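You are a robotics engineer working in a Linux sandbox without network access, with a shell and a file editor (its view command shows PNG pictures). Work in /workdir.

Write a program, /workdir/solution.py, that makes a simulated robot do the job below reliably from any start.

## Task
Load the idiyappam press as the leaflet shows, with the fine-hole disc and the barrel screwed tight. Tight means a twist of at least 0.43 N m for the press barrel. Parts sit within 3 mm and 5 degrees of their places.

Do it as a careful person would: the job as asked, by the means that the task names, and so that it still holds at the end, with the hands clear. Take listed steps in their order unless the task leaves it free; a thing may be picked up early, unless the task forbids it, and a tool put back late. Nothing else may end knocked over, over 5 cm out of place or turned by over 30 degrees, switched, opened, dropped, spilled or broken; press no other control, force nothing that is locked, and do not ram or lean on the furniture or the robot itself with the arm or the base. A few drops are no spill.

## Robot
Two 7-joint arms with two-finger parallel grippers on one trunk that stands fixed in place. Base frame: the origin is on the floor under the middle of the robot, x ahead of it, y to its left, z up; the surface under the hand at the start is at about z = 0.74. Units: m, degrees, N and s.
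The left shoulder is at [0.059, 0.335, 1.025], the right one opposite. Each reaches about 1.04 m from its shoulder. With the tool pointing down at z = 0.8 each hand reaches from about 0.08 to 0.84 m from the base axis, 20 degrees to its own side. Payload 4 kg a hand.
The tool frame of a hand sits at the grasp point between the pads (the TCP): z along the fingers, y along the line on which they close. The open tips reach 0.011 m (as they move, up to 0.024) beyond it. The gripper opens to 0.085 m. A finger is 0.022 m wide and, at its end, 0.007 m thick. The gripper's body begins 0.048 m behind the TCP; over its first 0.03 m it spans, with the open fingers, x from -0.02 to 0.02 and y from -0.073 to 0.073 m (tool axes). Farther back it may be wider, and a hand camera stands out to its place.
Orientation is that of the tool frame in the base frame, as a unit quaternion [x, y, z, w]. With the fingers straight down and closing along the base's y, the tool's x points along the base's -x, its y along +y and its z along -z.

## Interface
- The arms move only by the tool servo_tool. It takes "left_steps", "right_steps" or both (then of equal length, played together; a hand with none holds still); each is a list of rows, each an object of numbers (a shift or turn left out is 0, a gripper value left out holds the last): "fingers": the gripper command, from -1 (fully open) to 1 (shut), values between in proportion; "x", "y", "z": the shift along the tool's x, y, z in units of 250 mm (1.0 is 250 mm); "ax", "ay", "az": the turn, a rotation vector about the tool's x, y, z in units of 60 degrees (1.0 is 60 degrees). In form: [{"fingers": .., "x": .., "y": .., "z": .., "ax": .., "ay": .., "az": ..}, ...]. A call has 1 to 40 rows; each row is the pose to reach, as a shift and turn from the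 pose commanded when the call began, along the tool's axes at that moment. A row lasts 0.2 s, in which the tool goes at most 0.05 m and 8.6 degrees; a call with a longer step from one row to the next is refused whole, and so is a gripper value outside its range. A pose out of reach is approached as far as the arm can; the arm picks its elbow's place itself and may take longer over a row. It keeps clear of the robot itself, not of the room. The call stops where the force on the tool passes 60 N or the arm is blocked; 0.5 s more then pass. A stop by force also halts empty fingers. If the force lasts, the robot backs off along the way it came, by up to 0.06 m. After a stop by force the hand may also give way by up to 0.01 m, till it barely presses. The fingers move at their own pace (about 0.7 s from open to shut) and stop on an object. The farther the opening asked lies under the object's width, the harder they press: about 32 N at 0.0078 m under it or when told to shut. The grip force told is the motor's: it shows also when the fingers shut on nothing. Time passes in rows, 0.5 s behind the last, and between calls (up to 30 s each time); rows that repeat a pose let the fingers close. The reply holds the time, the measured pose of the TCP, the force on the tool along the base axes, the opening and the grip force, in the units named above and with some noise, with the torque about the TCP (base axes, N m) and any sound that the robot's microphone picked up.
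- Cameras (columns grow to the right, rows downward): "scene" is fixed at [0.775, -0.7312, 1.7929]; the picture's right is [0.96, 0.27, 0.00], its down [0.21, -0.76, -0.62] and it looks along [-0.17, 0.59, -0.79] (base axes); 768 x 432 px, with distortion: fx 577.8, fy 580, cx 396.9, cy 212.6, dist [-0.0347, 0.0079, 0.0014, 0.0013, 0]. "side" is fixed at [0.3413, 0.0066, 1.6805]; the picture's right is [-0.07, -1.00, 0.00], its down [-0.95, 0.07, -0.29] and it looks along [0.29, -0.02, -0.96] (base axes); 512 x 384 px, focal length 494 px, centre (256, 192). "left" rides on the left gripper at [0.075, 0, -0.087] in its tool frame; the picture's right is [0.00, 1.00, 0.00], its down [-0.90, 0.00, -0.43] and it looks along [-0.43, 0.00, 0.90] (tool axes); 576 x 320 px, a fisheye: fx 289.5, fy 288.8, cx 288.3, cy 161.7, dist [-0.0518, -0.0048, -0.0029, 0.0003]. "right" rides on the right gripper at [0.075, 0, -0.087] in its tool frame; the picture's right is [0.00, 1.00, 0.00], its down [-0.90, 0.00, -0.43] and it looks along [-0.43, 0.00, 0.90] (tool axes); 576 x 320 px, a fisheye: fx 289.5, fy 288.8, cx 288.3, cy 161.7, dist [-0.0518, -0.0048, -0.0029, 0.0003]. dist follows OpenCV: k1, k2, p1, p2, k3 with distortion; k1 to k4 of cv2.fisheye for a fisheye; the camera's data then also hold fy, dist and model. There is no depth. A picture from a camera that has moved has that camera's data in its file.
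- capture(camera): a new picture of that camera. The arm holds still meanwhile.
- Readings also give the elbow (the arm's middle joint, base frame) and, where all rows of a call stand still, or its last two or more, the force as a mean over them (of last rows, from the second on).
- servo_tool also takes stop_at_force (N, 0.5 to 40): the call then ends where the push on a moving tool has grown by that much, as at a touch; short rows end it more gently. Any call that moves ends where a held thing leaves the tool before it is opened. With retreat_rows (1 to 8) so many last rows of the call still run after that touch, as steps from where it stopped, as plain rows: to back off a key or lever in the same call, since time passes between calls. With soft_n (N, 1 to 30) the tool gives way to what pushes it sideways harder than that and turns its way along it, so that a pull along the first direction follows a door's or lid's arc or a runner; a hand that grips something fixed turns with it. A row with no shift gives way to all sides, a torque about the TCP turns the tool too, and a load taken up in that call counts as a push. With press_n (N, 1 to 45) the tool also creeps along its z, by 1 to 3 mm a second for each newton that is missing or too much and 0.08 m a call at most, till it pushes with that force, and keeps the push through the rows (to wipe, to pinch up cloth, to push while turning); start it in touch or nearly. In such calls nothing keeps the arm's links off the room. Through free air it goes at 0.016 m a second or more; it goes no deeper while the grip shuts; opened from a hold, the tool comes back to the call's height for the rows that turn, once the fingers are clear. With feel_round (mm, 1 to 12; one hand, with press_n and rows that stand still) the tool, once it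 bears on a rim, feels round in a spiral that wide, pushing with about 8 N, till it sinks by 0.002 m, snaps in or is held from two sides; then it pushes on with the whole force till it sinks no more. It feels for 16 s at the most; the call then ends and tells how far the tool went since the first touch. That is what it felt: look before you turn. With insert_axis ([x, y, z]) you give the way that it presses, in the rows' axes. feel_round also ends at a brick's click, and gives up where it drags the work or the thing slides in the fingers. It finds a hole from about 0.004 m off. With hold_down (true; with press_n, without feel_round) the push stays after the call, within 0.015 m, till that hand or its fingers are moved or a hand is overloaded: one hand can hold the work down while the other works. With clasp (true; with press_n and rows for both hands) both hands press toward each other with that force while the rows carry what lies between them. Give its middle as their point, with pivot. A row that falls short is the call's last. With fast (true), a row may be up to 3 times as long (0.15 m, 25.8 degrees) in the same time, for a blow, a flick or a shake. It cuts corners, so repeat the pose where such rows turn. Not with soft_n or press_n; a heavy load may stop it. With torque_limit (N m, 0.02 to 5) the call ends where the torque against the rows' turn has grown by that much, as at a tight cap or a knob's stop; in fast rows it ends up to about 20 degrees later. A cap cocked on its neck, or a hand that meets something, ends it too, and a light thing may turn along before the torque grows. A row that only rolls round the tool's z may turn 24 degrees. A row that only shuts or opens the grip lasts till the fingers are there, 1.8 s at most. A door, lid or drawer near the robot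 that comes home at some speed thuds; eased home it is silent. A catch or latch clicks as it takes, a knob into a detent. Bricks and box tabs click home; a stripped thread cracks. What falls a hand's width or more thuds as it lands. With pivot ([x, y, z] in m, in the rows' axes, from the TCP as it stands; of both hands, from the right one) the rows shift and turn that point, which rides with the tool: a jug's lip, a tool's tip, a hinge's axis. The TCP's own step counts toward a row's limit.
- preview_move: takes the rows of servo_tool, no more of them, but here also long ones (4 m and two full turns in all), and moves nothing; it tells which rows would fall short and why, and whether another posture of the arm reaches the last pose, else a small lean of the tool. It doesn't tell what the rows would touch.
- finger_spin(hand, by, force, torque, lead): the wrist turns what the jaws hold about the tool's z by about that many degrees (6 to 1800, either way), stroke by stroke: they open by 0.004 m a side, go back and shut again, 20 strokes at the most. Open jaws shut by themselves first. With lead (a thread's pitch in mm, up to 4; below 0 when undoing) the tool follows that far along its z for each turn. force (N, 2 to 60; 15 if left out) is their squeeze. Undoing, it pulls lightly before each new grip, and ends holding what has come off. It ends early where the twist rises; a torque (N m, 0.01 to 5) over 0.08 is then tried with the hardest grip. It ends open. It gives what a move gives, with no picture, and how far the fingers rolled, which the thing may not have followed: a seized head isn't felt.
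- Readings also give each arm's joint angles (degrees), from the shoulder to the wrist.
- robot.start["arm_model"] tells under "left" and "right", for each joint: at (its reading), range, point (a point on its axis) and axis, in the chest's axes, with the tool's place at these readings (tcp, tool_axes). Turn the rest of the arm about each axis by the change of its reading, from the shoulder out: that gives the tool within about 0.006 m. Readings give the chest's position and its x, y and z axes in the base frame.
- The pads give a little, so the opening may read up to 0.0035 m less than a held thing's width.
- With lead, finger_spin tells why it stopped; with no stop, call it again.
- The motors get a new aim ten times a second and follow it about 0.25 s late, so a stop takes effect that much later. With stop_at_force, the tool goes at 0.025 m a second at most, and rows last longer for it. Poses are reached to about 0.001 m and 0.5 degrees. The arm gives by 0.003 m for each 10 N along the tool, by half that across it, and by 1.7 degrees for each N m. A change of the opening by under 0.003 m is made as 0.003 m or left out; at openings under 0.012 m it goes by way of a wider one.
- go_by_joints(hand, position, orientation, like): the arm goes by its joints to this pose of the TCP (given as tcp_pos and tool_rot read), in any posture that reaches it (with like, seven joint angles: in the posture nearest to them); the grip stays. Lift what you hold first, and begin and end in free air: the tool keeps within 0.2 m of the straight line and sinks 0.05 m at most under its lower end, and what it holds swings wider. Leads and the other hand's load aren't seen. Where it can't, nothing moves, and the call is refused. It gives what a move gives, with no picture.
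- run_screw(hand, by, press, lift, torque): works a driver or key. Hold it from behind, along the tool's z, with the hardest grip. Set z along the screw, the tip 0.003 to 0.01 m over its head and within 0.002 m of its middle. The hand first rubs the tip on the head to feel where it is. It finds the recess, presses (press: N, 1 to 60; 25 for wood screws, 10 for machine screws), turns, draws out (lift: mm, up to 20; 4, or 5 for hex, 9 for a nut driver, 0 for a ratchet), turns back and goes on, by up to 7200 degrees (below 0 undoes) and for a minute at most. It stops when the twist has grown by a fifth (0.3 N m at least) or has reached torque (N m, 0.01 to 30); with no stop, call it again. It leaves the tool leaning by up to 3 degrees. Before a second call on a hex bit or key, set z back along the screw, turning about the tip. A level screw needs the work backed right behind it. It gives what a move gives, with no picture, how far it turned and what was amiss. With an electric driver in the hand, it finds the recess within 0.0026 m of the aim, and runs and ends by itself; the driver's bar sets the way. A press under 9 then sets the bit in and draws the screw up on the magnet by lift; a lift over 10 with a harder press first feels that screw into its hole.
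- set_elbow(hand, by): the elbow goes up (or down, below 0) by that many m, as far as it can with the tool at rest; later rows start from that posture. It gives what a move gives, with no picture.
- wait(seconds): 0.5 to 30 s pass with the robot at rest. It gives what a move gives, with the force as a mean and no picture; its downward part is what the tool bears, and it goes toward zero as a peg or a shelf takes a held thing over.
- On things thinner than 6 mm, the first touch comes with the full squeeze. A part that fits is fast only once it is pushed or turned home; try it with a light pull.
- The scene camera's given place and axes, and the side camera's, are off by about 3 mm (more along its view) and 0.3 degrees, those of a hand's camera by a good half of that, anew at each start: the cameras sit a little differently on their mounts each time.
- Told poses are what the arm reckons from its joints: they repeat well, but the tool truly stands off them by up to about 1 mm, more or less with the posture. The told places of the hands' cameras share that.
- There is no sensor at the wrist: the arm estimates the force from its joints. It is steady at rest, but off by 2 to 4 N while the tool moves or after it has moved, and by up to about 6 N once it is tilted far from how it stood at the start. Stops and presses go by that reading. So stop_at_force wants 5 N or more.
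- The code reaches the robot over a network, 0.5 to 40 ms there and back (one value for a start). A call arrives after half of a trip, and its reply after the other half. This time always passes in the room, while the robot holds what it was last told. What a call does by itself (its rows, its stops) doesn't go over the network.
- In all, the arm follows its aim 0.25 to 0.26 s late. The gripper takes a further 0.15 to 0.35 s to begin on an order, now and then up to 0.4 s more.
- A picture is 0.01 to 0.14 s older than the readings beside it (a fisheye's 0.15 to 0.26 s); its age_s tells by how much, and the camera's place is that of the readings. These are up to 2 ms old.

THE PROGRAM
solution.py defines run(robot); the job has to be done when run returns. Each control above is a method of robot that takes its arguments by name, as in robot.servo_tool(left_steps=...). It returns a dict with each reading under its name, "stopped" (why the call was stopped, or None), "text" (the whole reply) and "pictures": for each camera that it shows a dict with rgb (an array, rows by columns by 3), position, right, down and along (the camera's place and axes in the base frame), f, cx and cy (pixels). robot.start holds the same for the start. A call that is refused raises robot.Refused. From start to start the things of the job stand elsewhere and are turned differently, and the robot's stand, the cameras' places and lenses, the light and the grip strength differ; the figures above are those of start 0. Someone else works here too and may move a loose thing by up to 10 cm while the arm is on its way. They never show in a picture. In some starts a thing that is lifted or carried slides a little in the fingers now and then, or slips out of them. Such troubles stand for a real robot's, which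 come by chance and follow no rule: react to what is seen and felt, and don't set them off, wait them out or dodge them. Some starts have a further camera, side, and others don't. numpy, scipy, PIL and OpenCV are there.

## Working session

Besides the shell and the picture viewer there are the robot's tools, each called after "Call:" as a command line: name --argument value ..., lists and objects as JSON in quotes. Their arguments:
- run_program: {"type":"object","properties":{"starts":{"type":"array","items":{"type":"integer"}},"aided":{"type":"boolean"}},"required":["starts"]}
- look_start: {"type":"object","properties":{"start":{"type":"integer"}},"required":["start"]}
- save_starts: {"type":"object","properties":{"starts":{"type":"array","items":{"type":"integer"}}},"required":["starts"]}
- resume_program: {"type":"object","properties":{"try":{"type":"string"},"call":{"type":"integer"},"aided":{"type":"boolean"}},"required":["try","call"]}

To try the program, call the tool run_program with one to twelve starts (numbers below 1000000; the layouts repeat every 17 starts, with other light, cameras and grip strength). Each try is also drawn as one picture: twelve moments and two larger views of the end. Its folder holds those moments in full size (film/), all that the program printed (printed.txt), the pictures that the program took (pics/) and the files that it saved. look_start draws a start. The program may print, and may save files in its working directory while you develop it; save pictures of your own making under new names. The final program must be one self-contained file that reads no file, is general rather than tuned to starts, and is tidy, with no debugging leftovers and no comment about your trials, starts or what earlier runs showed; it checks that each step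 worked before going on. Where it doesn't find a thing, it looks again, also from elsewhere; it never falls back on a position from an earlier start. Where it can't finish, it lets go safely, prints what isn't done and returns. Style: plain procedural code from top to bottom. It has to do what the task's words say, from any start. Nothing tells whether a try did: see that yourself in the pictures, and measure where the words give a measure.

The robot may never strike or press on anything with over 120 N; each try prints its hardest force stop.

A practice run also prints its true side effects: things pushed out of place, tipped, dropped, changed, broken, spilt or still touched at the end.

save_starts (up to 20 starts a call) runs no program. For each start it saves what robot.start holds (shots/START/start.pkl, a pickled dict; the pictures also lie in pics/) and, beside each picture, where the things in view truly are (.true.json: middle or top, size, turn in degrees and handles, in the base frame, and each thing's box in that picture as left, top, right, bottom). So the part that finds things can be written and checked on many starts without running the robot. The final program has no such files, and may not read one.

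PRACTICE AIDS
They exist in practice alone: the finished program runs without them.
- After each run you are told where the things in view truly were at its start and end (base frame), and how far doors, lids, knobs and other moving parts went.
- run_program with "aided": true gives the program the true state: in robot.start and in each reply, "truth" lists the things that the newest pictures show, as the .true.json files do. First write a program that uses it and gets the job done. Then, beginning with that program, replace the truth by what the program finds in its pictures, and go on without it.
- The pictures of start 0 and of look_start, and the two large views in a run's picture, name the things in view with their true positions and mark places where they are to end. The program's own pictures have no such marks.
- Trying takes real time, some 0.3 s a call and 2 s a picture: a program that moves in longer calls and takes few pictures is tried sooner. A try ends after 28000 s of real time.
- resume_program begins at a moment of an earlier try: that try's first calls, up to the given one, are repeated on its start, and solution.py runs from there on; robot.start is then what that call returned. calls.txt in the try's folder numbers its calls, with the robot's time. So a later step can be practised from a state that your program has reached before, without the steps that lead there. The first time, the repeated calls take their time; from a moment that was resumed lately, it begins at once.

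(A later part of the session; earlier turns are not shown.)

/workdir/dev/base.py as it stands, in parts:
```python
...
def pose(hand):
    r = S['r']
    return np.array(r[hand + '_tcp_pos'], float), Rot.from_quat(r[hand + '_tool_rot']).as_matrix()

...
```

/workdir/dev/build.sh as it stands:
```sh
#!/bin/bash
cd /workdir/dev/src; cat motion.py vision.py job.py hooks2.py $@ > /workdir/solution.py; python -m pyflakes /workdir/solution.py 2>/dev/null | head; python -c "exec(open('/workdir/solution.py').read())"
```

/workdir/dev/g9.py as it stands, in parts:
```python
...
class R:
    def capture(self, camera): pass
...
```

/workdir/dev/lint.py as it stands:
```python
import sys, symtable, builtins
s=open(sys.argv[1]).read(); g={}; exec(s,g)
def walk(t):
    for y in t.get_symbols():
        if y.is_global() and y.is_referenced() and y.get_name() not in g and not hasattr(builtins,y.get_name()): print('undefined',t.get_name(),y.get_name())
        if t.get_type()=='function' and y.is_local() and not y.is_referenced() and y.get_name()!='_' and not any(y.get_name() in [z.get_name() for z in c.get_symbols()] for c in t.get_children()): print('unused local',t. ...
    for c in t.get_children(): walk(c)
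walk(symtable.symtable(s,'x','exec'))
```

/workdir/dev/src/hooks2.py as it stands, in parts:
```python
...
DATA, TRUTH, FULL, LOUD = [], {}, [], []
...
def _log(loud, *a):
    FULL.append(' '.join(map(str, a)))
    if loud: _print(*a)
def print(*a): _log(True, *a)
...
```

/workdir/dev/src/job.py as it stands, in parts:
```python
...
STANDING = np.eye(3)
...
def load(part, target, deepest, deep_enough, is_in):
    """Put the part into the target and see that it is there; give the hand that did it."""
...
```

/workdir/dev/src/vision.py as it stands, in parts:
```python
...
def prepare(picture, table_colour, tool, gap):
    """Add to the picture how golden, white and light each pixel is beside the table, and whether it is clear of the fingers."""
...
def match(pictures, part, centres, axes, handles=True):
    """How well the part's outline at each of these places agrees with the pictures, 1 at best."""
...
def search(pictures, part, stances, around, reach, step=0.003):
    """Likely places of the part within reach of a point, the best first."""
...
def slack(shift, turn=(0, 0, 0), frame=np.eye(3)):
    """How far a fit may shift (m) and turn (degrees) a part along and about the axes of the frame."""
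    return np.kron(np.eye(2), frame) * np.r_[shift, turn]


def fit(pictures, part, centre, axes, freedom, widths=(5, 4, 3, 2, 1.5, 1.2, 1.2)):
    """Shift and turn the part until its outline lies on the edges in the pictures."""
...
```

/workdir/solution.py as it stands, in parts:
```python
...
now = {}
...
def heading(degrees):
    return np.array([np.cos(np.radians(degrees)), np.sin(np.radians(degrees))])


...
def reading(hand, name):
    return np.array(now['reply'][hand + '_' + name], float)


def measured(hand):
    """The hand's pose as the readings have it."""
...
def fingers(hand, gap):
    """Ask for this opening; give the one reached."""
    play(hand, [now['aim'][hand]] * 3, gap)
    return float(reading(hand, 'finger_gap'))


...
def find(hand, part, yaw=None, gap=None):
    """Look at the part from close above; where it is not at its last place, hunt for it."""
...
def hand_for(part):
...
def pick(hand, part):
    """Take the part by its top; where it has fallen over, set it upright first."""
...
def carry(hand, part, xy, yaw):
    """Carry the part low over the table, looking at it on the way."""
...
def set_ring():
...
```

```bash
cd /workdir/dev/src; cat > exp_ring.py <<'EOF'

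import os
RNG = np.random.default_rng(int.from_bytes(os.urandom(4), 'little'))
def near_tray():
    while True:
        name = RNG.choice(['blue tray', 'green tray']); t = TRUTH[name]
        xy = np.array([RNG.uniform(0.45, 0.72), RNG.uniform(-0.2, 0.2)])
        d = (xy - t['centre'][:2]) @ np.array([heading(t['yaw']), heading(t['yaw'] + 90)]).T
        e = np.abs(d) - np.array(t['size'][:2]) / 2
        dist = np.linalg.norm(np.maximum(e, 0)) + min(e.max(), 0)
        others = [TRUTH[n]['centre'][:2] for n in ('barrel', 'dough', 'plunger', 'disc', 'slot disc', 'star disc')]
        if -0.005 < dist < 0.045 and min(np.linalg.norm(xy - o) for o in others) > 0.07:
            return name, xy, dist
_close_on = close_on
def close_on(hand, part, pose):
    ok = _close_on(hand, part, pose)
    _log(True, ' close', hand[0], 'yaw %.0f' % pose[3], ok, 'Fz', reading(hand, 'contact_force')[2], 'dz %.1f' % (1000 * (measured(hand)[2] - pose[2]))); return ok
def drops():
    for _ in range(4):
        name, xy, dist = near_tray()
        hand = hand_for('ring'); pick(hand, 'ring')
        if carry(hand, 'ring', xy, now['aim'][hand][3]):
            fingers(hand, 0.07); now['held'] = None
        put_down(hand, 'ring')
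        now['robot'].capture(camera='scene'); before = np.array(TRUTH[name]['centre'])
        _log(True, 'DROPPED by', name, '%.0f mm' % (dist * 1000), TRUTH['ring']['centre'], TRUTH['ring']['tilt'])
        find(hand, 'ring', now['aim'][hand][3])
        set_ring()
        now['robot'].capture(camera='scene')
        _log(True, ' tray moved %.0f mm' % (1000 * np.linalg.norm(before - TRUTH[name]['centre'])))
STEPS = (STEPS[0], ('drops', drops))
put_down = put_down.__closure__[0].cell_contents
EOF
../build.sh exp_ring.py; python ../lint.py /workdir/solution.py | grep -v "unused local"
```

```text
(no output)
```

Call:
run_program --starts '[1099,1103,1104,1105,1106,1107]' --aided true

```text
start 1099: the program ran to its end; ended at 305 s after 305 calls; force stops 0; side effects: none; picture: runs/073_start1099/film.png
truly, at the start (base frame, m): press ring middle [0.661, -0.079, 0.751], turned -104.0 degrees; fine-hole disc middle [0.6, 0.117, 0.757], turned -77.0 degrees; dough roll middle [0.607, -0.247, 0.77], turned -89.0 degrees; press plunger middle [0.708, -0.285, 0.795], turned -89.0 degrees; press barrel middle [0.702, 0.141, 0.791], turned -77.0 degrees; green tray middle [0.663, -0.286, 0.745], turned -89.0 degrees; star disc middle [0.584, 0.185, 0.757], turned -77.0 degrees; slot disc middle [0.616, 0.049, 0.757], turned -77.0 degrees; blue tray middle [0.653, 0.129, 0.748], turned -77.0 degrees
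truly, at the end (base frame, m): press ring middle [0.661, -0.182, 0.761], turned -114.0 degrees; fine-hole disc middle [0.6, 0.117, 0.757], turned -77.0 degrees; dough roll middle [0.607, -0.247, 0.77], turned -89.0 degrees; press plunger middle [0.708, -0.285, 0.795], turned -89.0 degrees; press barrel middle [0.702, 0.141, 0.791], turned -77.0 degrees; star disc middle [0.584, 0.185, 0.757], turned -77.0 degrees; green tray middle [0.663, -0.286, 0.745], turned -89.0 degrees; blue tray middle [0.653, 0.129, 0.748], turned -77.0 degrees; slot disc middle [0.616, 0.049, 0.757], turned -77.0 degrees
 close r yaw -30 True Fz 0.9 dz 0.0
DROPPED by blue tray 39 mm [0.483, 0.196, 0.751] 0
!59 r travel<view<find<drops stopped in row 2 (right hand): the arm was blocked (hand on the other  []
 close l yaw 30 True Fz -0.2 dz 1.0
!79 l shift_held<carry<set_ring<drops stopped in row 5 (left hand): the held thing left the tool; the comman []
LOST 20 ring gap 0.0417 {'centre': [0.48, 0.163, 0.751], 'tilt': 0}
 close l yaw 30 True Fz 0.6 dz 0.2
 tray moved 0 mm
 close l yaw 30 True Fz 1.0 dz 0.0
DROPPED by blue tray 20 mm [0.512, 0.154, 0.757] 13
 close l yaw 10 True Fz -0.4 dz 0.6
!144 l shift_held<carry<set_ring<drops stopped in row 4 (left hand): the held thing left the tool; the comman []
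LOST 44 ring gap 0.0476 {'centre': [0.506, 0.124, 0.751], 'tilt': 0}
 close l yaw 20 True Fz -0.5 dz -0.0
 tray moved 0 mm
 close r yaw -30 True Fz -0.1 dz -0.3
DROPPED by green tray -3 mm [0.661, -0.182, 0.761] 13
 204.1 call 197 hunt right ring from find<drops
 214.5 call 208 hunt right ring from find<drops
 230.5 call 225 hunt right ring from find<pick<set_ring<drops
 241.7 call 237 hunt right ring from find<pick<set_ring<drops
 255.7 call 252 hunt right ring from pick<set_ring<drops
 268.5 call 265 hunt right ring from find<pick<set_ring<drops
 279.4 call 277 hunt right ring from find<pick<set_ring<drops
 285.9 call 285 hunt right ring from find<pick<set_ring<drops
 292.5 call 293 hunt right ring from find<pick<set_ring<drops
Stopped: the ring cannot be made out. Not done: drops.
END 305 s, 305 calls, 117 pictures

start 1103: the program ran to its end; ended at 254 s after 213 calls; force stops 0; side effects: none; picture: runs/073_start1103/film.png
truly, at the start (base frame, m): press ring middle [0.684, 0.081, 0.751], turned -100.0 degrees; fine-hole disc middle [0.645, 0.326, 0.757], turned -95.0 degrees; dough roll middle [0.642, -0.075, 0.77], turned -87.0 degrees; press plunger middle [0.744, -0.11, 0.795], turned -87.0 degrees; press barrel middle [0.749, 0.317, 0.791], turned -95.0 degrees; slot disc middle [0.639, 0.257, 0.757], turned -95.0 degrees; star disc middle [0.651, 0.396, 0.757], turned -95.0 degrees; green tray middle [0.699, -0.112, 0.745], turned -87.0 degrees; blue tray middle [0.699, 0.322, 0.748], turned -95.0 degrees
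truly, at the end (base frame, m): press ring middle [0.598, -0.136, 0.761], turned -94.0 degrees; fine-hole disc middle [0.645, 0.326, 0.757], turned -95.0 degrees; dough roll middle [0.641, -0.075, 0.77], turned -87.0 degrees; press plunger middle [0.744, -0.11, 0.795], turned -87.0 degrees; press barrel middle [0.749, 0.317, 0.791], turned -95.0 degrees; slot disc middle [0.639, 0.257, 0.757], turned -95.0 degrees; star disc middle [0.651, 0.396, 0.757], turned -95.0 degrees; blue tray middle [0.699, 0.322, 0.748], turned -95.0 degrees; green tray middle [0.699, -0.112, 0.745], turned -87.0 degrees
 close l yaw 30 True Fz 0.3 dz 0.2
DROPPED by green tray -1 mm [0.598, -0.136, 0.761] 13
  72.2 call 56 hunt right ring from pick<set_ring<drops
  86.7 call 68 hunt right ring from pick<set_ring<drops
 101.5 call 80 hunt right ring from pick<set_ring<drops
 116.1 call 92 hunt right ring from pick<set_ring<drops
 131.3 call 104 hunt right ring from pick<set_ring<drops
 146.0 call 116 hunt right ring from pick<set_ring<drops
 161.8 call 129 hunt right ring from pick<set_ring<drops
 close r yaw -90 False Fz 1.4 dz 0.4
 183.7 call 147 hunt right ring from pick<set_ring<drops
 195.0 call 159 hunt right ring from pick<set_ring<drops
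 208.2 call 172 hunt right ring from pick<set_ring<drops
 close r yaw -115 True Fz 3.8 dz -0.9
LOST 59 ring gap 0.0609 {'centre': [0.598, -0.136, 0.761], 'tilt': 13}
 230.0 call 191 hunt right ring from pick<set_ring<drops
 243.8 call 204 hunt right ring from pick<set_ring<drops
Stopped: the ring cannot be picked up. Not done: drops.
END 254 s, 213 calls, 66 pictures

start 1104: the program ran to its end; ended at 313 s after 276 calls; force stops 0; side effects: none; picture: runs/073_start1104/film.png
truly, at the start (base frame, m): press ring middle [0.568, 0.011, 0.751], turned -83.0 degrees; fine-hole disc middle [0.552, 0.23, 0.757], turned -87.0 degrees; dough roll middle [0.564, -0.14, 0.77], turned -93.0 degrees; press plunger middle [0.661, -0.186, 0.795], turned -93.0 degrees; press barrel middle [0.657, 0.236, 0.791], turned -87.0 degrees; slot disc middle [0.556, 0.16, 0.757], turned -87.0 degrees; star disc middle [0.549, 0.3, 0.757], turned -87.0 degrees; blue tray middle [0.607, 0.233, 0.748], turned -87.0 degrees; green tray middle [0.617, -0.183, 0.745], turned -93.0 degrees
truly, at the end (base frame, m): press ring middle [0.453, 0.02, 0.751], turned -78.0 degrees; fine-hole disc middle [0.551, 0.229, 0.757], turned -86.0 degrees; dough roll middle [0.564, -0.14, 0.77], turned -93.0 degrees; press plunger middle [0.661, -0.186, 0.795], turned -93.0 degrees; press barrel middle [0.656, 0.235, 0.791], turned -86.0 degrees; star disc middle [0.547, 0.299, 0.757], turned -87.0 degrees; slot disc middle [0.556, 0.159, 0.757], turned -86.0 degrees; blue tray middle [0.606, 0.232, 0.748], turned -86.0 degrees; green tray middle [0.616, -0.183, 0.745], turned -93.0 degrees
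 close l yaw 30 True Fz 0.9 dz 0.8
DROPPED by green tray 18 mm [0.488, -0.188, 0.758] 14
!73 l travel<view<find<drops stopped in row 2 (left hand): the arm was blocked (hand on the other a []
 close r yaw -30 True Fz 5.7 dz 3.2
LOST 18 ring gap 0.0585 {'centre': [0.479, -0.138, 0.774], 'tilt': 12}
 close r yaw 0 True Fz 1.2 dz 0.7
 tray moved 1 mm
 close l yaw 30 True Fz 1.5 dz -0.4
DROPPED by green tray 40 mm [0.646, -0.033, 0.751] 0
 close r yaw -80 True Fz 1.2 dz -0.0
 tray moved 0 mm
 close l yaw 30 True Fz 0.9 dz 0.7
DROPPED by blue tray -2 mm [0.652, 0.117, 0.762] 0
 close l yaw 70 True Fz 3.8 dz 1.0
!228 l shift_held<carry<set_ring<drops stopped in row 5 (left hand): the held thing left the tool; the comman []
LOST 61 ring gap 0.0455 {'centre': [0.57, 0.077, 0.751], 'tilt': 0}
 close l yaw 90 True Fz 1.1 dz 0.0
 tray moved 1 mm
 close l yaw 30 True Fz 0.9 dz 0.3
DROPPED by blue tray 27 mm [0.472, 0.189, 0.757] 12
 close l yaw 0 True Fz 1.4 dz 0.4
 tray moved 0 mm
The press is loaded.
END 313 s, 276 calls, 90 pictures

start 1105: the program ran to its end; ended at 354 s after 360 calls; force stops 0; side effects: none; picture: runs/073_start1105/film.png
truly, at the start (base frame, m): press ring middle [0.661, 0.002, 0.751], turned -84.0 degrees; fine-hole disc middle [0.603, 0.219, 0.757], turned -95.0 degrees; dough roll middle [0.621, -0.192, 0.77], turned -91.0 degrees; press plunger middle [0.72, -0.233, 0.795], turned -91.0 degrees; press barrel middle [0.707, 0.21, 0.791], turned -95.0 degrees; slot disc middle [0.597, 0.149, 0.757], turned -95.0 degrees; star disc middle [0.609, 0.289, 0.757], turned -95.0 degrees; blue tray middle [0.658, 0.214, 0.748], turned -95.0 degrees; green tray middle [0.675, -0.233, 0.745], turned -91.0 degrees
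truly, at the end (base frame, m): press ring middle [0.529, 0.239, 0.757], turned -78.0 degrees; fine-hole disc middle [0.606, 0.216, 0.757], turned -94.0 degrees; dough roll middle [0.621, -0.192, 0.77], turned -91.0 degrees; press plunger middle [0.72, -0.233, 0.795], turned -91.0 degrees; press barrel middle [0.711, 0.209, 0.791], turned -94.0 degrees; star disc middle [0.61, 0.286, 0.757], turned -94.0 degrees; slot disc middle [0.601, 0.146, 0.757], turned -94.0 degrees; blue tray middle [0.661, 0.212, 0.748], turned -94.0 degrees; green tray middle [0.675, -0.233, 0.745], turned -91.0 degrees
 close l yaw 30 True Fz 3.9 dz 0.8
DROPPED by green tray 38 mm [0.529, -0.17, 0.751] 0
  56.9 call 45 hunt right ring from pick<set_ring<drops
 close r yaw -30 True Fz 0.7 dz -0.1
LOST 19 ring gap 0.0579 {'centre': [0.457, -0.192, 0.751], 'tilt': 0}
  74.2 call 62 hunt right ring from pick<set_ring<drops
 close r yaw -75 True Fz 0.9 dz 0.5
 tray moved 0 mm
 close l yaw 30 True Fz 3.0 dz 1.1
DROPPED by blue tray 8 mm [0.69, 0.079, 0.759] 17
 close l yaw 30 False Fz 3.1 dz 0.7
 147.7 call 138 hunt left ring from pick<set_ring<drops
 close l yaw 75 True Fz 4.7 dz 3.8
LOST 55 ring gap 0.0595 {'centre': [0.45, -0.002, 0.779], 'tilt': 18}
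 tray moved 4 mm
 close l yaw 30 True Fz -0.8 dz 0.6
LOST 64 ring gap 0.0589 {'centre': [0.534, 0.196, 0.778], 'tilt': 0}
DROPPED by blue tray 17 mm [0.531, 0.197, 0.758] 15
 close l yaw 0 True Fz -1.1 dz 0.1
LOST 69 ring gap 0.0576 {'centre': [0.531, 0.201, 0.775], 'tilt': 13}
 close l yaw 0 True Fz -0.9 dz 0.1
LOST 74 ring gap 0.0579 {'centre': [0.53, 0.205, 0.775], 'tilt': 13}
 close l yaw 0 True Fz -0.4 dz 0.5
LOST 79 ring gap 0.0579 {'centre': [0.53, 0.208, 0.775], 'tilt': 13}
 close l yaw 0 True Fz 0.3 dz 0.5
LOST 84 ring gap 0.0579 {'centre': [0.529, 0.211, 0.775], 'tilt': 12}
 close l yaw 0 True Fz -0.5 dz 0.3
LOST 89 ring gap 0.0579 {'centre': [0.529, 0.215, 0.774], 'tilt': 12}
 close l yaw 0 True Fz -0.6 dz 0.3
LOST 94 ring gap 0.0579 {'centre': [0.529, 0.22, 0.775], 'tilt': 12}
 close l yaw 0 True Fz 0.0 dz 0.1
LOST 99 ring gap 0.0579 {'centre': [0.528, 0.224, 0.774], 'tilt': 11}
 close l yaw 0 True Fz -0.8 dz 0.5
LOST 104 ring gap 0.0579 {'centre': [0.529, 0.229, 0.775], 'tilt': 12}
 close l yaw 0 True Fz 2.1 dz 0.4
LOST 109 ring gap 0.0579 {'centre': [0.529, 0.233, 0.774], 'tilt': 12}
 close l yaw 0 True Fz 0.1 dz 0.0
LOST 114 ring gap 0.0579 {'centre': [0.528, 0.238, 0.775], 'tilt': 11}
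Stopped: the ring does not get to the work place. Not done: drops.
END 354 s, 360 calls, 116 pictures

start 1106: the program ran to its end; ended at 241 s after 232 calls; force stops 0; side effects: none; picture: runs/073_start1106/film.png
truly, at the start (base frame, m): press ring middle [0.598, -0.039, 0.751], turned -112.0 degrees; fine-hole disc middle [0.551, 0.213, 0.757], turned -95.0 degrees; dough roll middle [0.561, -0.189, 0.77], turned -102.0 degrees; press plunger middle [0.65, -0.248, 0.795], turned -102.0 degrees; press barrel middle [0.656, 0.203, 0.791], turned -95.0 degrees; slot disc middle [0.545, 0.143, 0.757], turned -95.0 degrees; green tray middle [0.606, -0.239, 0.745], turned -102.0 degrees; star disc middle [0.557, 0.282, 0.757], turned -95.0 degrees; blue tray middle [0.606, 0.208, 0.748], turned -95.0 degrees
truly, at the end (base frame, m): press ring middle [0.45, 0.0, 0.751], turned -111.0 degrees; fine-hole disc middle [0.551, 0.213, 0.757], turned -95.0 degrees; dough roll middle [0.561, -0.189, 0.77], turned -102.0 degrees; press plunger middle [0.65, -0.248, 0.795], turned -102.0 degrees; press barrel middle [0.656, 0.203, 0.791], turned -95.0 degrees; star disc middle [0.557, 0.282, 0.757], turned -95.0 degrees; slot disc middle [0.545, 0.143, 0.757], turned -95.0 degrees; green tray middle [0.606, -0.239, 0.745], turned -102.0 degrees; blue tray middle [0.606, 0.208, 0.748], turned -95.0 degrees
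 close r yaw -30 True Fz 0.1 dz 0.2
DROPPED by green tray 44 mm [0.695, -0.101, 0.751] 0
 close r yaw -80 True Fz 1.8 dz -0.3
 tray moved 0 mm
  92.0 call 76 hunt left ring from pick<drops
 close l yaw 30 True Fz -1.9 dz 0.0
DROPPED by green tray 4 mm [0.538, -0.104, 0.759] 18
 close r yaw -70 True Fz 0.1 dz -0.2
 tray moved 0 mm
 close r yaw -30 True Fz 1.1 dz -0.3
DROPPED by green tray 12 mm [0.562, -0.104, 0.759] 16
 close r yaw -30 True Fz -0.2 dz -0.6
 tray moved 0 mm
 close l yaw 30 True Fz -0.6 dz -0.7
DROPPED by blue tray 3 mm [0.482, 0.093, 0.758] 14
 close l yaw 30 True Fz -1.1 dz 0.0
 tray moved 0 mm
The press is loaded.
END 241 s, 232 calls, 75 pictures

start 1107: the program ran to its end; ended at 328 s after 286 calls; force stops 0; side effects: none; picture: runs/073_start1107/film.png
truly, at the start (base frame, m): press ring middle [0.597, 0.052, 0.751], turned -105.0 degrees; fine-hole disc middle [0.566, 0.242, 0.757], turned -91.0 degrees; dough roll middle [0.559, -0.142, 0.77], turned -92.0 degrees; press plunger middle [0.657, -0.186, 0.795], turned -92.0 degrees; press barrel middle [0.671, 0.24, 0.791], turned -91.0 degrees; star disc middle [0.567, 0.312, 0.757], turned -91.0 degrees; blue tray middle [0.621, 0.241, 0.748], turned -91.0 degrees; slot disc middle [0.564, 0.172, 0.757], turned -91.0 degrees; green tray middle [0.612, -0.184, 0.745], turned -92.0 degrees
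truly, at the end (base frame, m): press ring middle [0.452, 0.001, 0.751], turned -94.0 degrees; fine-hole disc middle [0.569, 0.236, 0.757], turned -89.0 degrees; dough roll middle [0.559, -0.142, 0.77], turned -92.0 degrees; press plunger middle [0.657, -0.186, 0.795], turned -92.0 degrees; press barrel middle [0.674, 0.237, 0.791], turned -89.0 degrees; star disc middle [0.569, 0.306, 0.757], turned -89.0 degrees; slot disc middle [0.57, 0.166, 0.757], turned -89.0 degrees; blue tray middle [0.624, 0.236, 0.748], turned -89.0 degrees; green tray middle [0.612, -0.185, 0.745], turned -92.0 degrees
 close l yaw 30 True Fz -0.5 dz 0.6
DROPPED by green tray 21 mm [0.663, -0.051, 0.757] 12
 close r yaw -90 True Fz 0.0 dz 0.6
 tray moved 0 mm
 close r yaw -30 True Fz 1.7 dz -1.2
DROPPED by blue tray 8 mm [0.689, 0.11, 0.759] 18
 close l yaw 50 False Fz 2.5 dz 1.4
 149.9 call 114 hunt left ring from pick<set_ring<drops
 close l yaw 75 True Fz 6.3 dz 5.4
LOST 39 ring gap 0.0596 {'centre': [0.685, 0.108, 0.76], 'tilt': 19}
 168.8 call 131 hunt left ring from pick<set_ring<drops
 close l yaw 120 True Fz 4.9 dz 3.5
 tray moved 6 mm
 close l yaw 30 True Fz -0.7 dz 0.3
DROPPED by green tray 42 mm [0.529, -0.028, 0.751] 0
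 close r yaw -60 True Fz -0.2 dz 0.9
 tray moved 0 mm
 close l yaw 30 True Fz -0.8 dz -0.1
DROPPED by green tray 29 mm [0.702, -0.049, 0.751] 0
 close r yaw -100 True Fz 4.1 dz 1.4
 tray moved 0 mm
The press is loaded.
END 328 s, 286 calls, 88 pictures
```

```bash
cp /workdir/dev/final_069.py /workdir/solution.py
```

```text
(no output)
```

```bash
cd /workdir/runs; cat > /tmp/rchk.py <<'EOF'
import glob,pickle,sys,os,re
exec(open('/workdir/dev/src/motion.py').read()+open('/workdir/dev/src/vision.py').read()+open('/workdir/dev/src/job.py').read())
def P(d):
    pic=dict(d); pic['rgb']=cv2.imdecode(d['png'],1)[:,:,::-1]
    return prepare(pic,d['T'],d['pose'],d['gap'])
for f in sorted(glob.glob('/workdir/runs/073_start*/data.pkl')):
    D=pickle.load(open(f,'rb')); n=0; last=None
    for i,d in enumerate(D):
        t=d['truth'].get('ring')
        if not t or t['tilt']<5 and t['centre'][2]<0.755: continue
        if d['tag'].startswith('pick<'): pics=[P(D[i-1]),P(d)]
        elif d['tag'].startswith('view<find'): pics=[P(d)]
        elif d['tag'].startswith('hunt') and D[i-1]['tag'].startswith('hunt'): pics=[P(D[i-1]),P(d)]
        else: continue
        key=(tuple(np.round(t['centre'][:2],1)),d['tag'][:4])
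        if key==last or n>11: continue
        last=key; n+=1
        out=[]
        for ways,tip in (([0.751],0),([0.751,0.76],0),([0.751,0.76],5)):
            best=(0,np.zeros(3),STANDING)
            for _,c,a in search(pics,'ring',[(z,STANDING) for z in ways],np.array(t['centre']),0.012)[:8]:
                c,a=fit(pics,'ring',c,a,slack((0.01,0.01,0.003),(tip,tip,0)))
                m=match(pics,'ring',c,a)
                if m>best[0]: best=(m,c,a)
            out.append('%.2f %-12s %2.0f'%(best[0],np.round((best[1]-t['centre'])*1000).astype(int) if best[0] else '',np.degrees(np.arccos(best[2][2,2]))))
        print(f[-13:-9],i,d['tag'][:4],t['centre'][2],t['tilt'],' | '.join(out))
EOF
python /tmp/rchk.py; python - <<'EOF'
import pickle,cv2,numpy as np
ims=[]
for r,i in (('1099',-3),('1099',-1),('1103',59),('1105',69)):
    D=pickle.load(open('/workdir/runs/073_start%s/data.pkl'%r,'rb'))
    im=cv2.imdecode(D[i]['png'],1)
    cv2.putText(im,'%s %d %s'%(r,i,D[i]['tag'][:40]),(5,15),0,0.5,(0,255,255),1)
    ims.append(im)
cv2.imwrite('/tmp/m.png',np.vstack([np.hstack(ims[i:i+2]) for i in range(0,4,2)]))
EOF
```

```text
1099 39 view 0.757 13 1.00 [-1 -2  0]    0 | 1.00 [-1 -2  1]    0 | 1.00 [-1 -2  1]    2
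1099 41 pick 0.757 13 0.99 [ 0 -3  2]    0 | 1.00 [-1 -3  2]    0 | 1.00 [ 0 -2  1]    5
1099 65 view 0.761 13 0.48 [  3  -3 -20]  0 | 0.57 [  3  -1 -16]  0 | 0.65 [  3  -2 -16]  4
1099 67 hunt 0.761 13 0.62 [  2   0 -16]  0 | 0.63 [  1  -1 -13]  0 | 0.58 [  2  -1 -16]  8
1099 70 view 0.761 13 0.00               0 | 0.00               0 | 0.00               0
1099 72 hunt 0.761 13 0.59 [  2  -2 -17]  0 | 0.63 [  1  -1 -14]  0 | 0.58 [  1  -1 -14]  7
1099 77 view 0.761 13 0.66 [  1  -2 -18]  0 | 0.70 [  1  -2 -14]  0 | 0.77 [  0  -2 -14]  3
1099 80 hunt 0.761 13 0.60 [  2  -1 -16]  0 | 0.60 [  2  -1 -16]  0 | 0.58 [  3  -1 -16]  9
1099 84 view 0.761 13 0.68 [  1  -2 -17]  0 | 0.72 [  0  -2 -13]  0 | 0.75 [  0  -2 -13]  3
1099 86 hunt 0.761 13 0.59 [  2  -1 -17]  0 | 0.62 [  1  -1 -14]  0 | 0.54 [  2  -1 -14]  7
1099 90 view 0.761 13 0.69 [  1  -1 -17]  0 | 0.75 [  0  -1 -13]  0 | 0.78 [  0  -1 -14]  3
1099 91 pick 0.761 13 0.69 [ 1 -1 -8]    0 | 0.74 [ 0 -1 -6]    0 | 0.71 [ 1 -1 -8]    6
1103 16 view 0.761 13 0.94 [ 1 -5 -7]    0 | 0.94 [ 1 -5 -5]    0 | 0.98 [ 0 -5 -3]   10
1103 18 pick 0.761 13 0.51 [ 2 -1 -9]    0 | 0.74 [1 0 2]       0 | 0.79 [ 0 -1  1]    9
1103 20 hunt 0.761 13 0.99 [ 3 -1 -8]    0 | 1.00 [ 2 -1 -5]    0 | 1.00 [ 2 -1 -4]    8
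1103 21 view 0.761 13 0.88 [ 2 -1 -9]    0 | 0.91 [ 2  0 -6]    0 | 0.93 [ 2  0 -6]    2
1103 22 pick 0.761 13 0.58 [  1  -1 -11]  0 | 0.85 [1 0 0]       0 | 0.89 [ 0 -1  0]    8
1103 24 hunt 0.761 13 0.98 [ 3 -1 -7]    0 | 0.99 [ 2 -1 -3]    0 | 1.00 [ 1 -1 -3]    8
1103 25 view 0.761 13 0.83 [ 3  0 -7]    0 | 0.88 [ 2  0 -5]    0 | 0.90 [ 2  0 -6]    2
1103 26 pick 0.761 13 0.57 [  2  -1 -10]  0 | 0.82 [1 0 1]       0 | 0.85 [ 0 -1  0]    9
1103 28 hunt 0.761 13 1.00 [ 3 -1 -6]    0 | 1.00 [ 3 -1 -6]    0 | 1.00 [ 2 -1 -5]    9
1103 29 view 0.761 13 0.86 [ 3  0 -7]    0 | 0.89 [ 2  0 -5]    0 | 0.90 [ 2  0 -5]    3
1103 30 pick 0.761 13 0.58 [  1  -1 -10]  0 | 0.74 [1 0 2]       0 | 0.77 [ 0 -1  1]    9
1103 32 hunt 0.761 13 0.99 [ 3 -2 -7]    0 | 1.00 [ 2 -1 -4]    0 | 1.00 [ 2 -2 -6]    8
1104 13 view 0.758 14 1.00 [-2  0 -6]    0 | 1.00 [-2  0 -5]    0 | 1.00 [-2  0 -5]    2
1104 15 pick 0.758 14 0.81 [-2  1  0]    0 | 0.84 [-2  1  4]    0 | 0.87 [-2  1  4]    2
1104 55 view 0.762 0 0.98 [-1  1 -9]    0 | 1.00 [-1  0 -6]    0 | 1.00 [-1  0 -5]    4
1104 57 pick 0.762 0 0.99 [-1  0 -6]    0 | 0.99 [-1  0 -6]    0 | 0.99 [-1  0 -6]    2
1104 80 view 0.757 12 1.00 [-1 -1 -6]    0 | 1.00 [-1 -1 -6]    0 | 1.00 [-1 -1 -6]    2
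1104 82 pick 0.757 12 0.96 [-1 -1 -2]    0 | 0.96 [-1 -1 -2]    0 | 0.99 [ 0 -1 -5]   10
1105 41 view 0.759 17 0.98 [ -1   5 -13]  0 | 1.00 [ -2   5 -10]  0 | 1.00 [ -2   5 -11]  4
1105 43 pick 0.759 17 0.81 [-2  4 -8]    0 | 0.87 [-1  4 -4]    0 | 0.93 [-1  5 -6]    7
1105 45 hunt 0.76 19 0.93 [  1   5 -14]  0 | 0.93 [  1   5 -14]  0 | 0.89 [  1   5 -14] 10
1105 46 view 0.76 19 0.97 [ -3   2 -10]  0 | 0.97 [ -3   2 -10]  0 | 0.96 [ -3   2 -11]  2
1105 47 pick 0.76 19 0.94 [-3  2 -5]    0 | 0.94 [-3  2 -5]    0 | 0.94 [-3  3 -6]   10
1105 65 view 0.758 15 1.00 [-2  3 -4]    0 | 1.00 [-2  3 -2]    0 | 1.00 [-2  3 -2]    1
1105 67 pick 0.758 15 0.97 [-2  3 -2]    0 | 0.98 [-2  3 -1]    0 | 1.00 [-1  3 -2]    8
1105 70 view 0.758 14 1.00 [-2  3 -3]    0 | 1.00 [-3  3 -2]    0 | 1.00 [-3  4 -2]    2
1105 72 pick 0.758 14 0.96 [-2  3 -1]    0 | 0.98 [-2  3 -1]    0 | 1.00 [-1  3 -2]    7
1105 75 view 0.758 14 1.00 [-2  4 -4]    0 | 1.00 [-3  4 -3]    0 | 1.00 [-3  4 -3]    2
1105 77 pick 0.758 14 0.98 [-2  3 -2]    0 | 0.99 [-2  3 -1]    0 | 1.00 [-1  4 -3]    7
1105 80 view 0.757 14 1.00 [-2  3 -3]    0 | 1.00 [-2  3 -1]    0 | 1.00 [-2  3 -1]    2
1106 33 view 0.759 18 0.92 [ 3  2 -5]    0 | 0.94 [ 3  1 -3]    0 | 0.98 [ 3  1 -3]    9
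1106 35 pick 0.759 18 0.84 [ 1  0 -1]    0 | 0.96 [2 2 5]       0 | 0.93 [2 1 4]       5
1106 51 view 0.759 16 0.89 [ 1  2 -3]    0 | 0.95 [0 3 1]       0 | 0.96 [0 3 1]       1
1106 53 pick 0.759 16 0.84 [ 1  2 -2]    0 | 0.90 [0 3 2]       0 | 0.95 [0 2 2]       9
1106 67 view 0.758 14 1.00 [ 0  1 -2]    0 | 1.00 [0 0 0]       0 | 1.00 [0 0 0]       1
1106 69 pick 0.758 14 1.00 [ 1  1 -1]    0 | 1.00 [ 1  1 -1]    0 | 1.00 [ 1  0 -1]    7
1107 12 view 0.757 12 0.95 [ 0  3 -5]    0 | 0.98 [-1  3 -2]    0 | 0.98 [-1  3 -2]    5
1107 14 pick 0.757 12 0.90 [-2 -2 -1]    0 | 0.91 [-2 -1  1]    0 | 0.92 [-2 -1  1]    3
1107 32 view 0.759 18 0.84 [  7  -4 -14]  0 | 0.87 [  7  -4 -10]  0 | 0.76 [  7  -4 -10]  7
1107 34 pick 0.759 18 0.72 [-2  2 -7]    0 | 0.93 [-2  1  1]    0 | 0.92 [-2  2 -1]   13
1107 36 hunt 0.76 19 0.91 [  1   2 -11]  0 | 0.94 [ 1  2 -8]    0 | 0.91 [ 1  2 -9]    8
1107 37 view 0.76 19 0.94 [-2  1 -9]    0 | 0.94 [-2  1 -9]    0 | 0.95 [-2  1 -6]    3
1107 38 pick 0.76 19 0.78 [-3  2 -8]    0 | 0.89 [-2  1  1]    0 | 0.89 [-2  2  0]   10
1107 41 hunt 0.76 19 0.91 [  1   2 -11]  0 | 0.93 [ 1  2 -8]    0 | 0.88 [ 1  2 -8]    8
1107 42 view 0.76 19 0.94 [-2  0 -7]    0 | 0.94 [-2  0 -5]    0 | 0.94 [-3  0 -5]    6
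1107 43 pick 0.76 19 0.79 [-2  0 -5]    0 | 0.97 [-2  0  2]    0 | 0.96 [-2  0  0]    6
```

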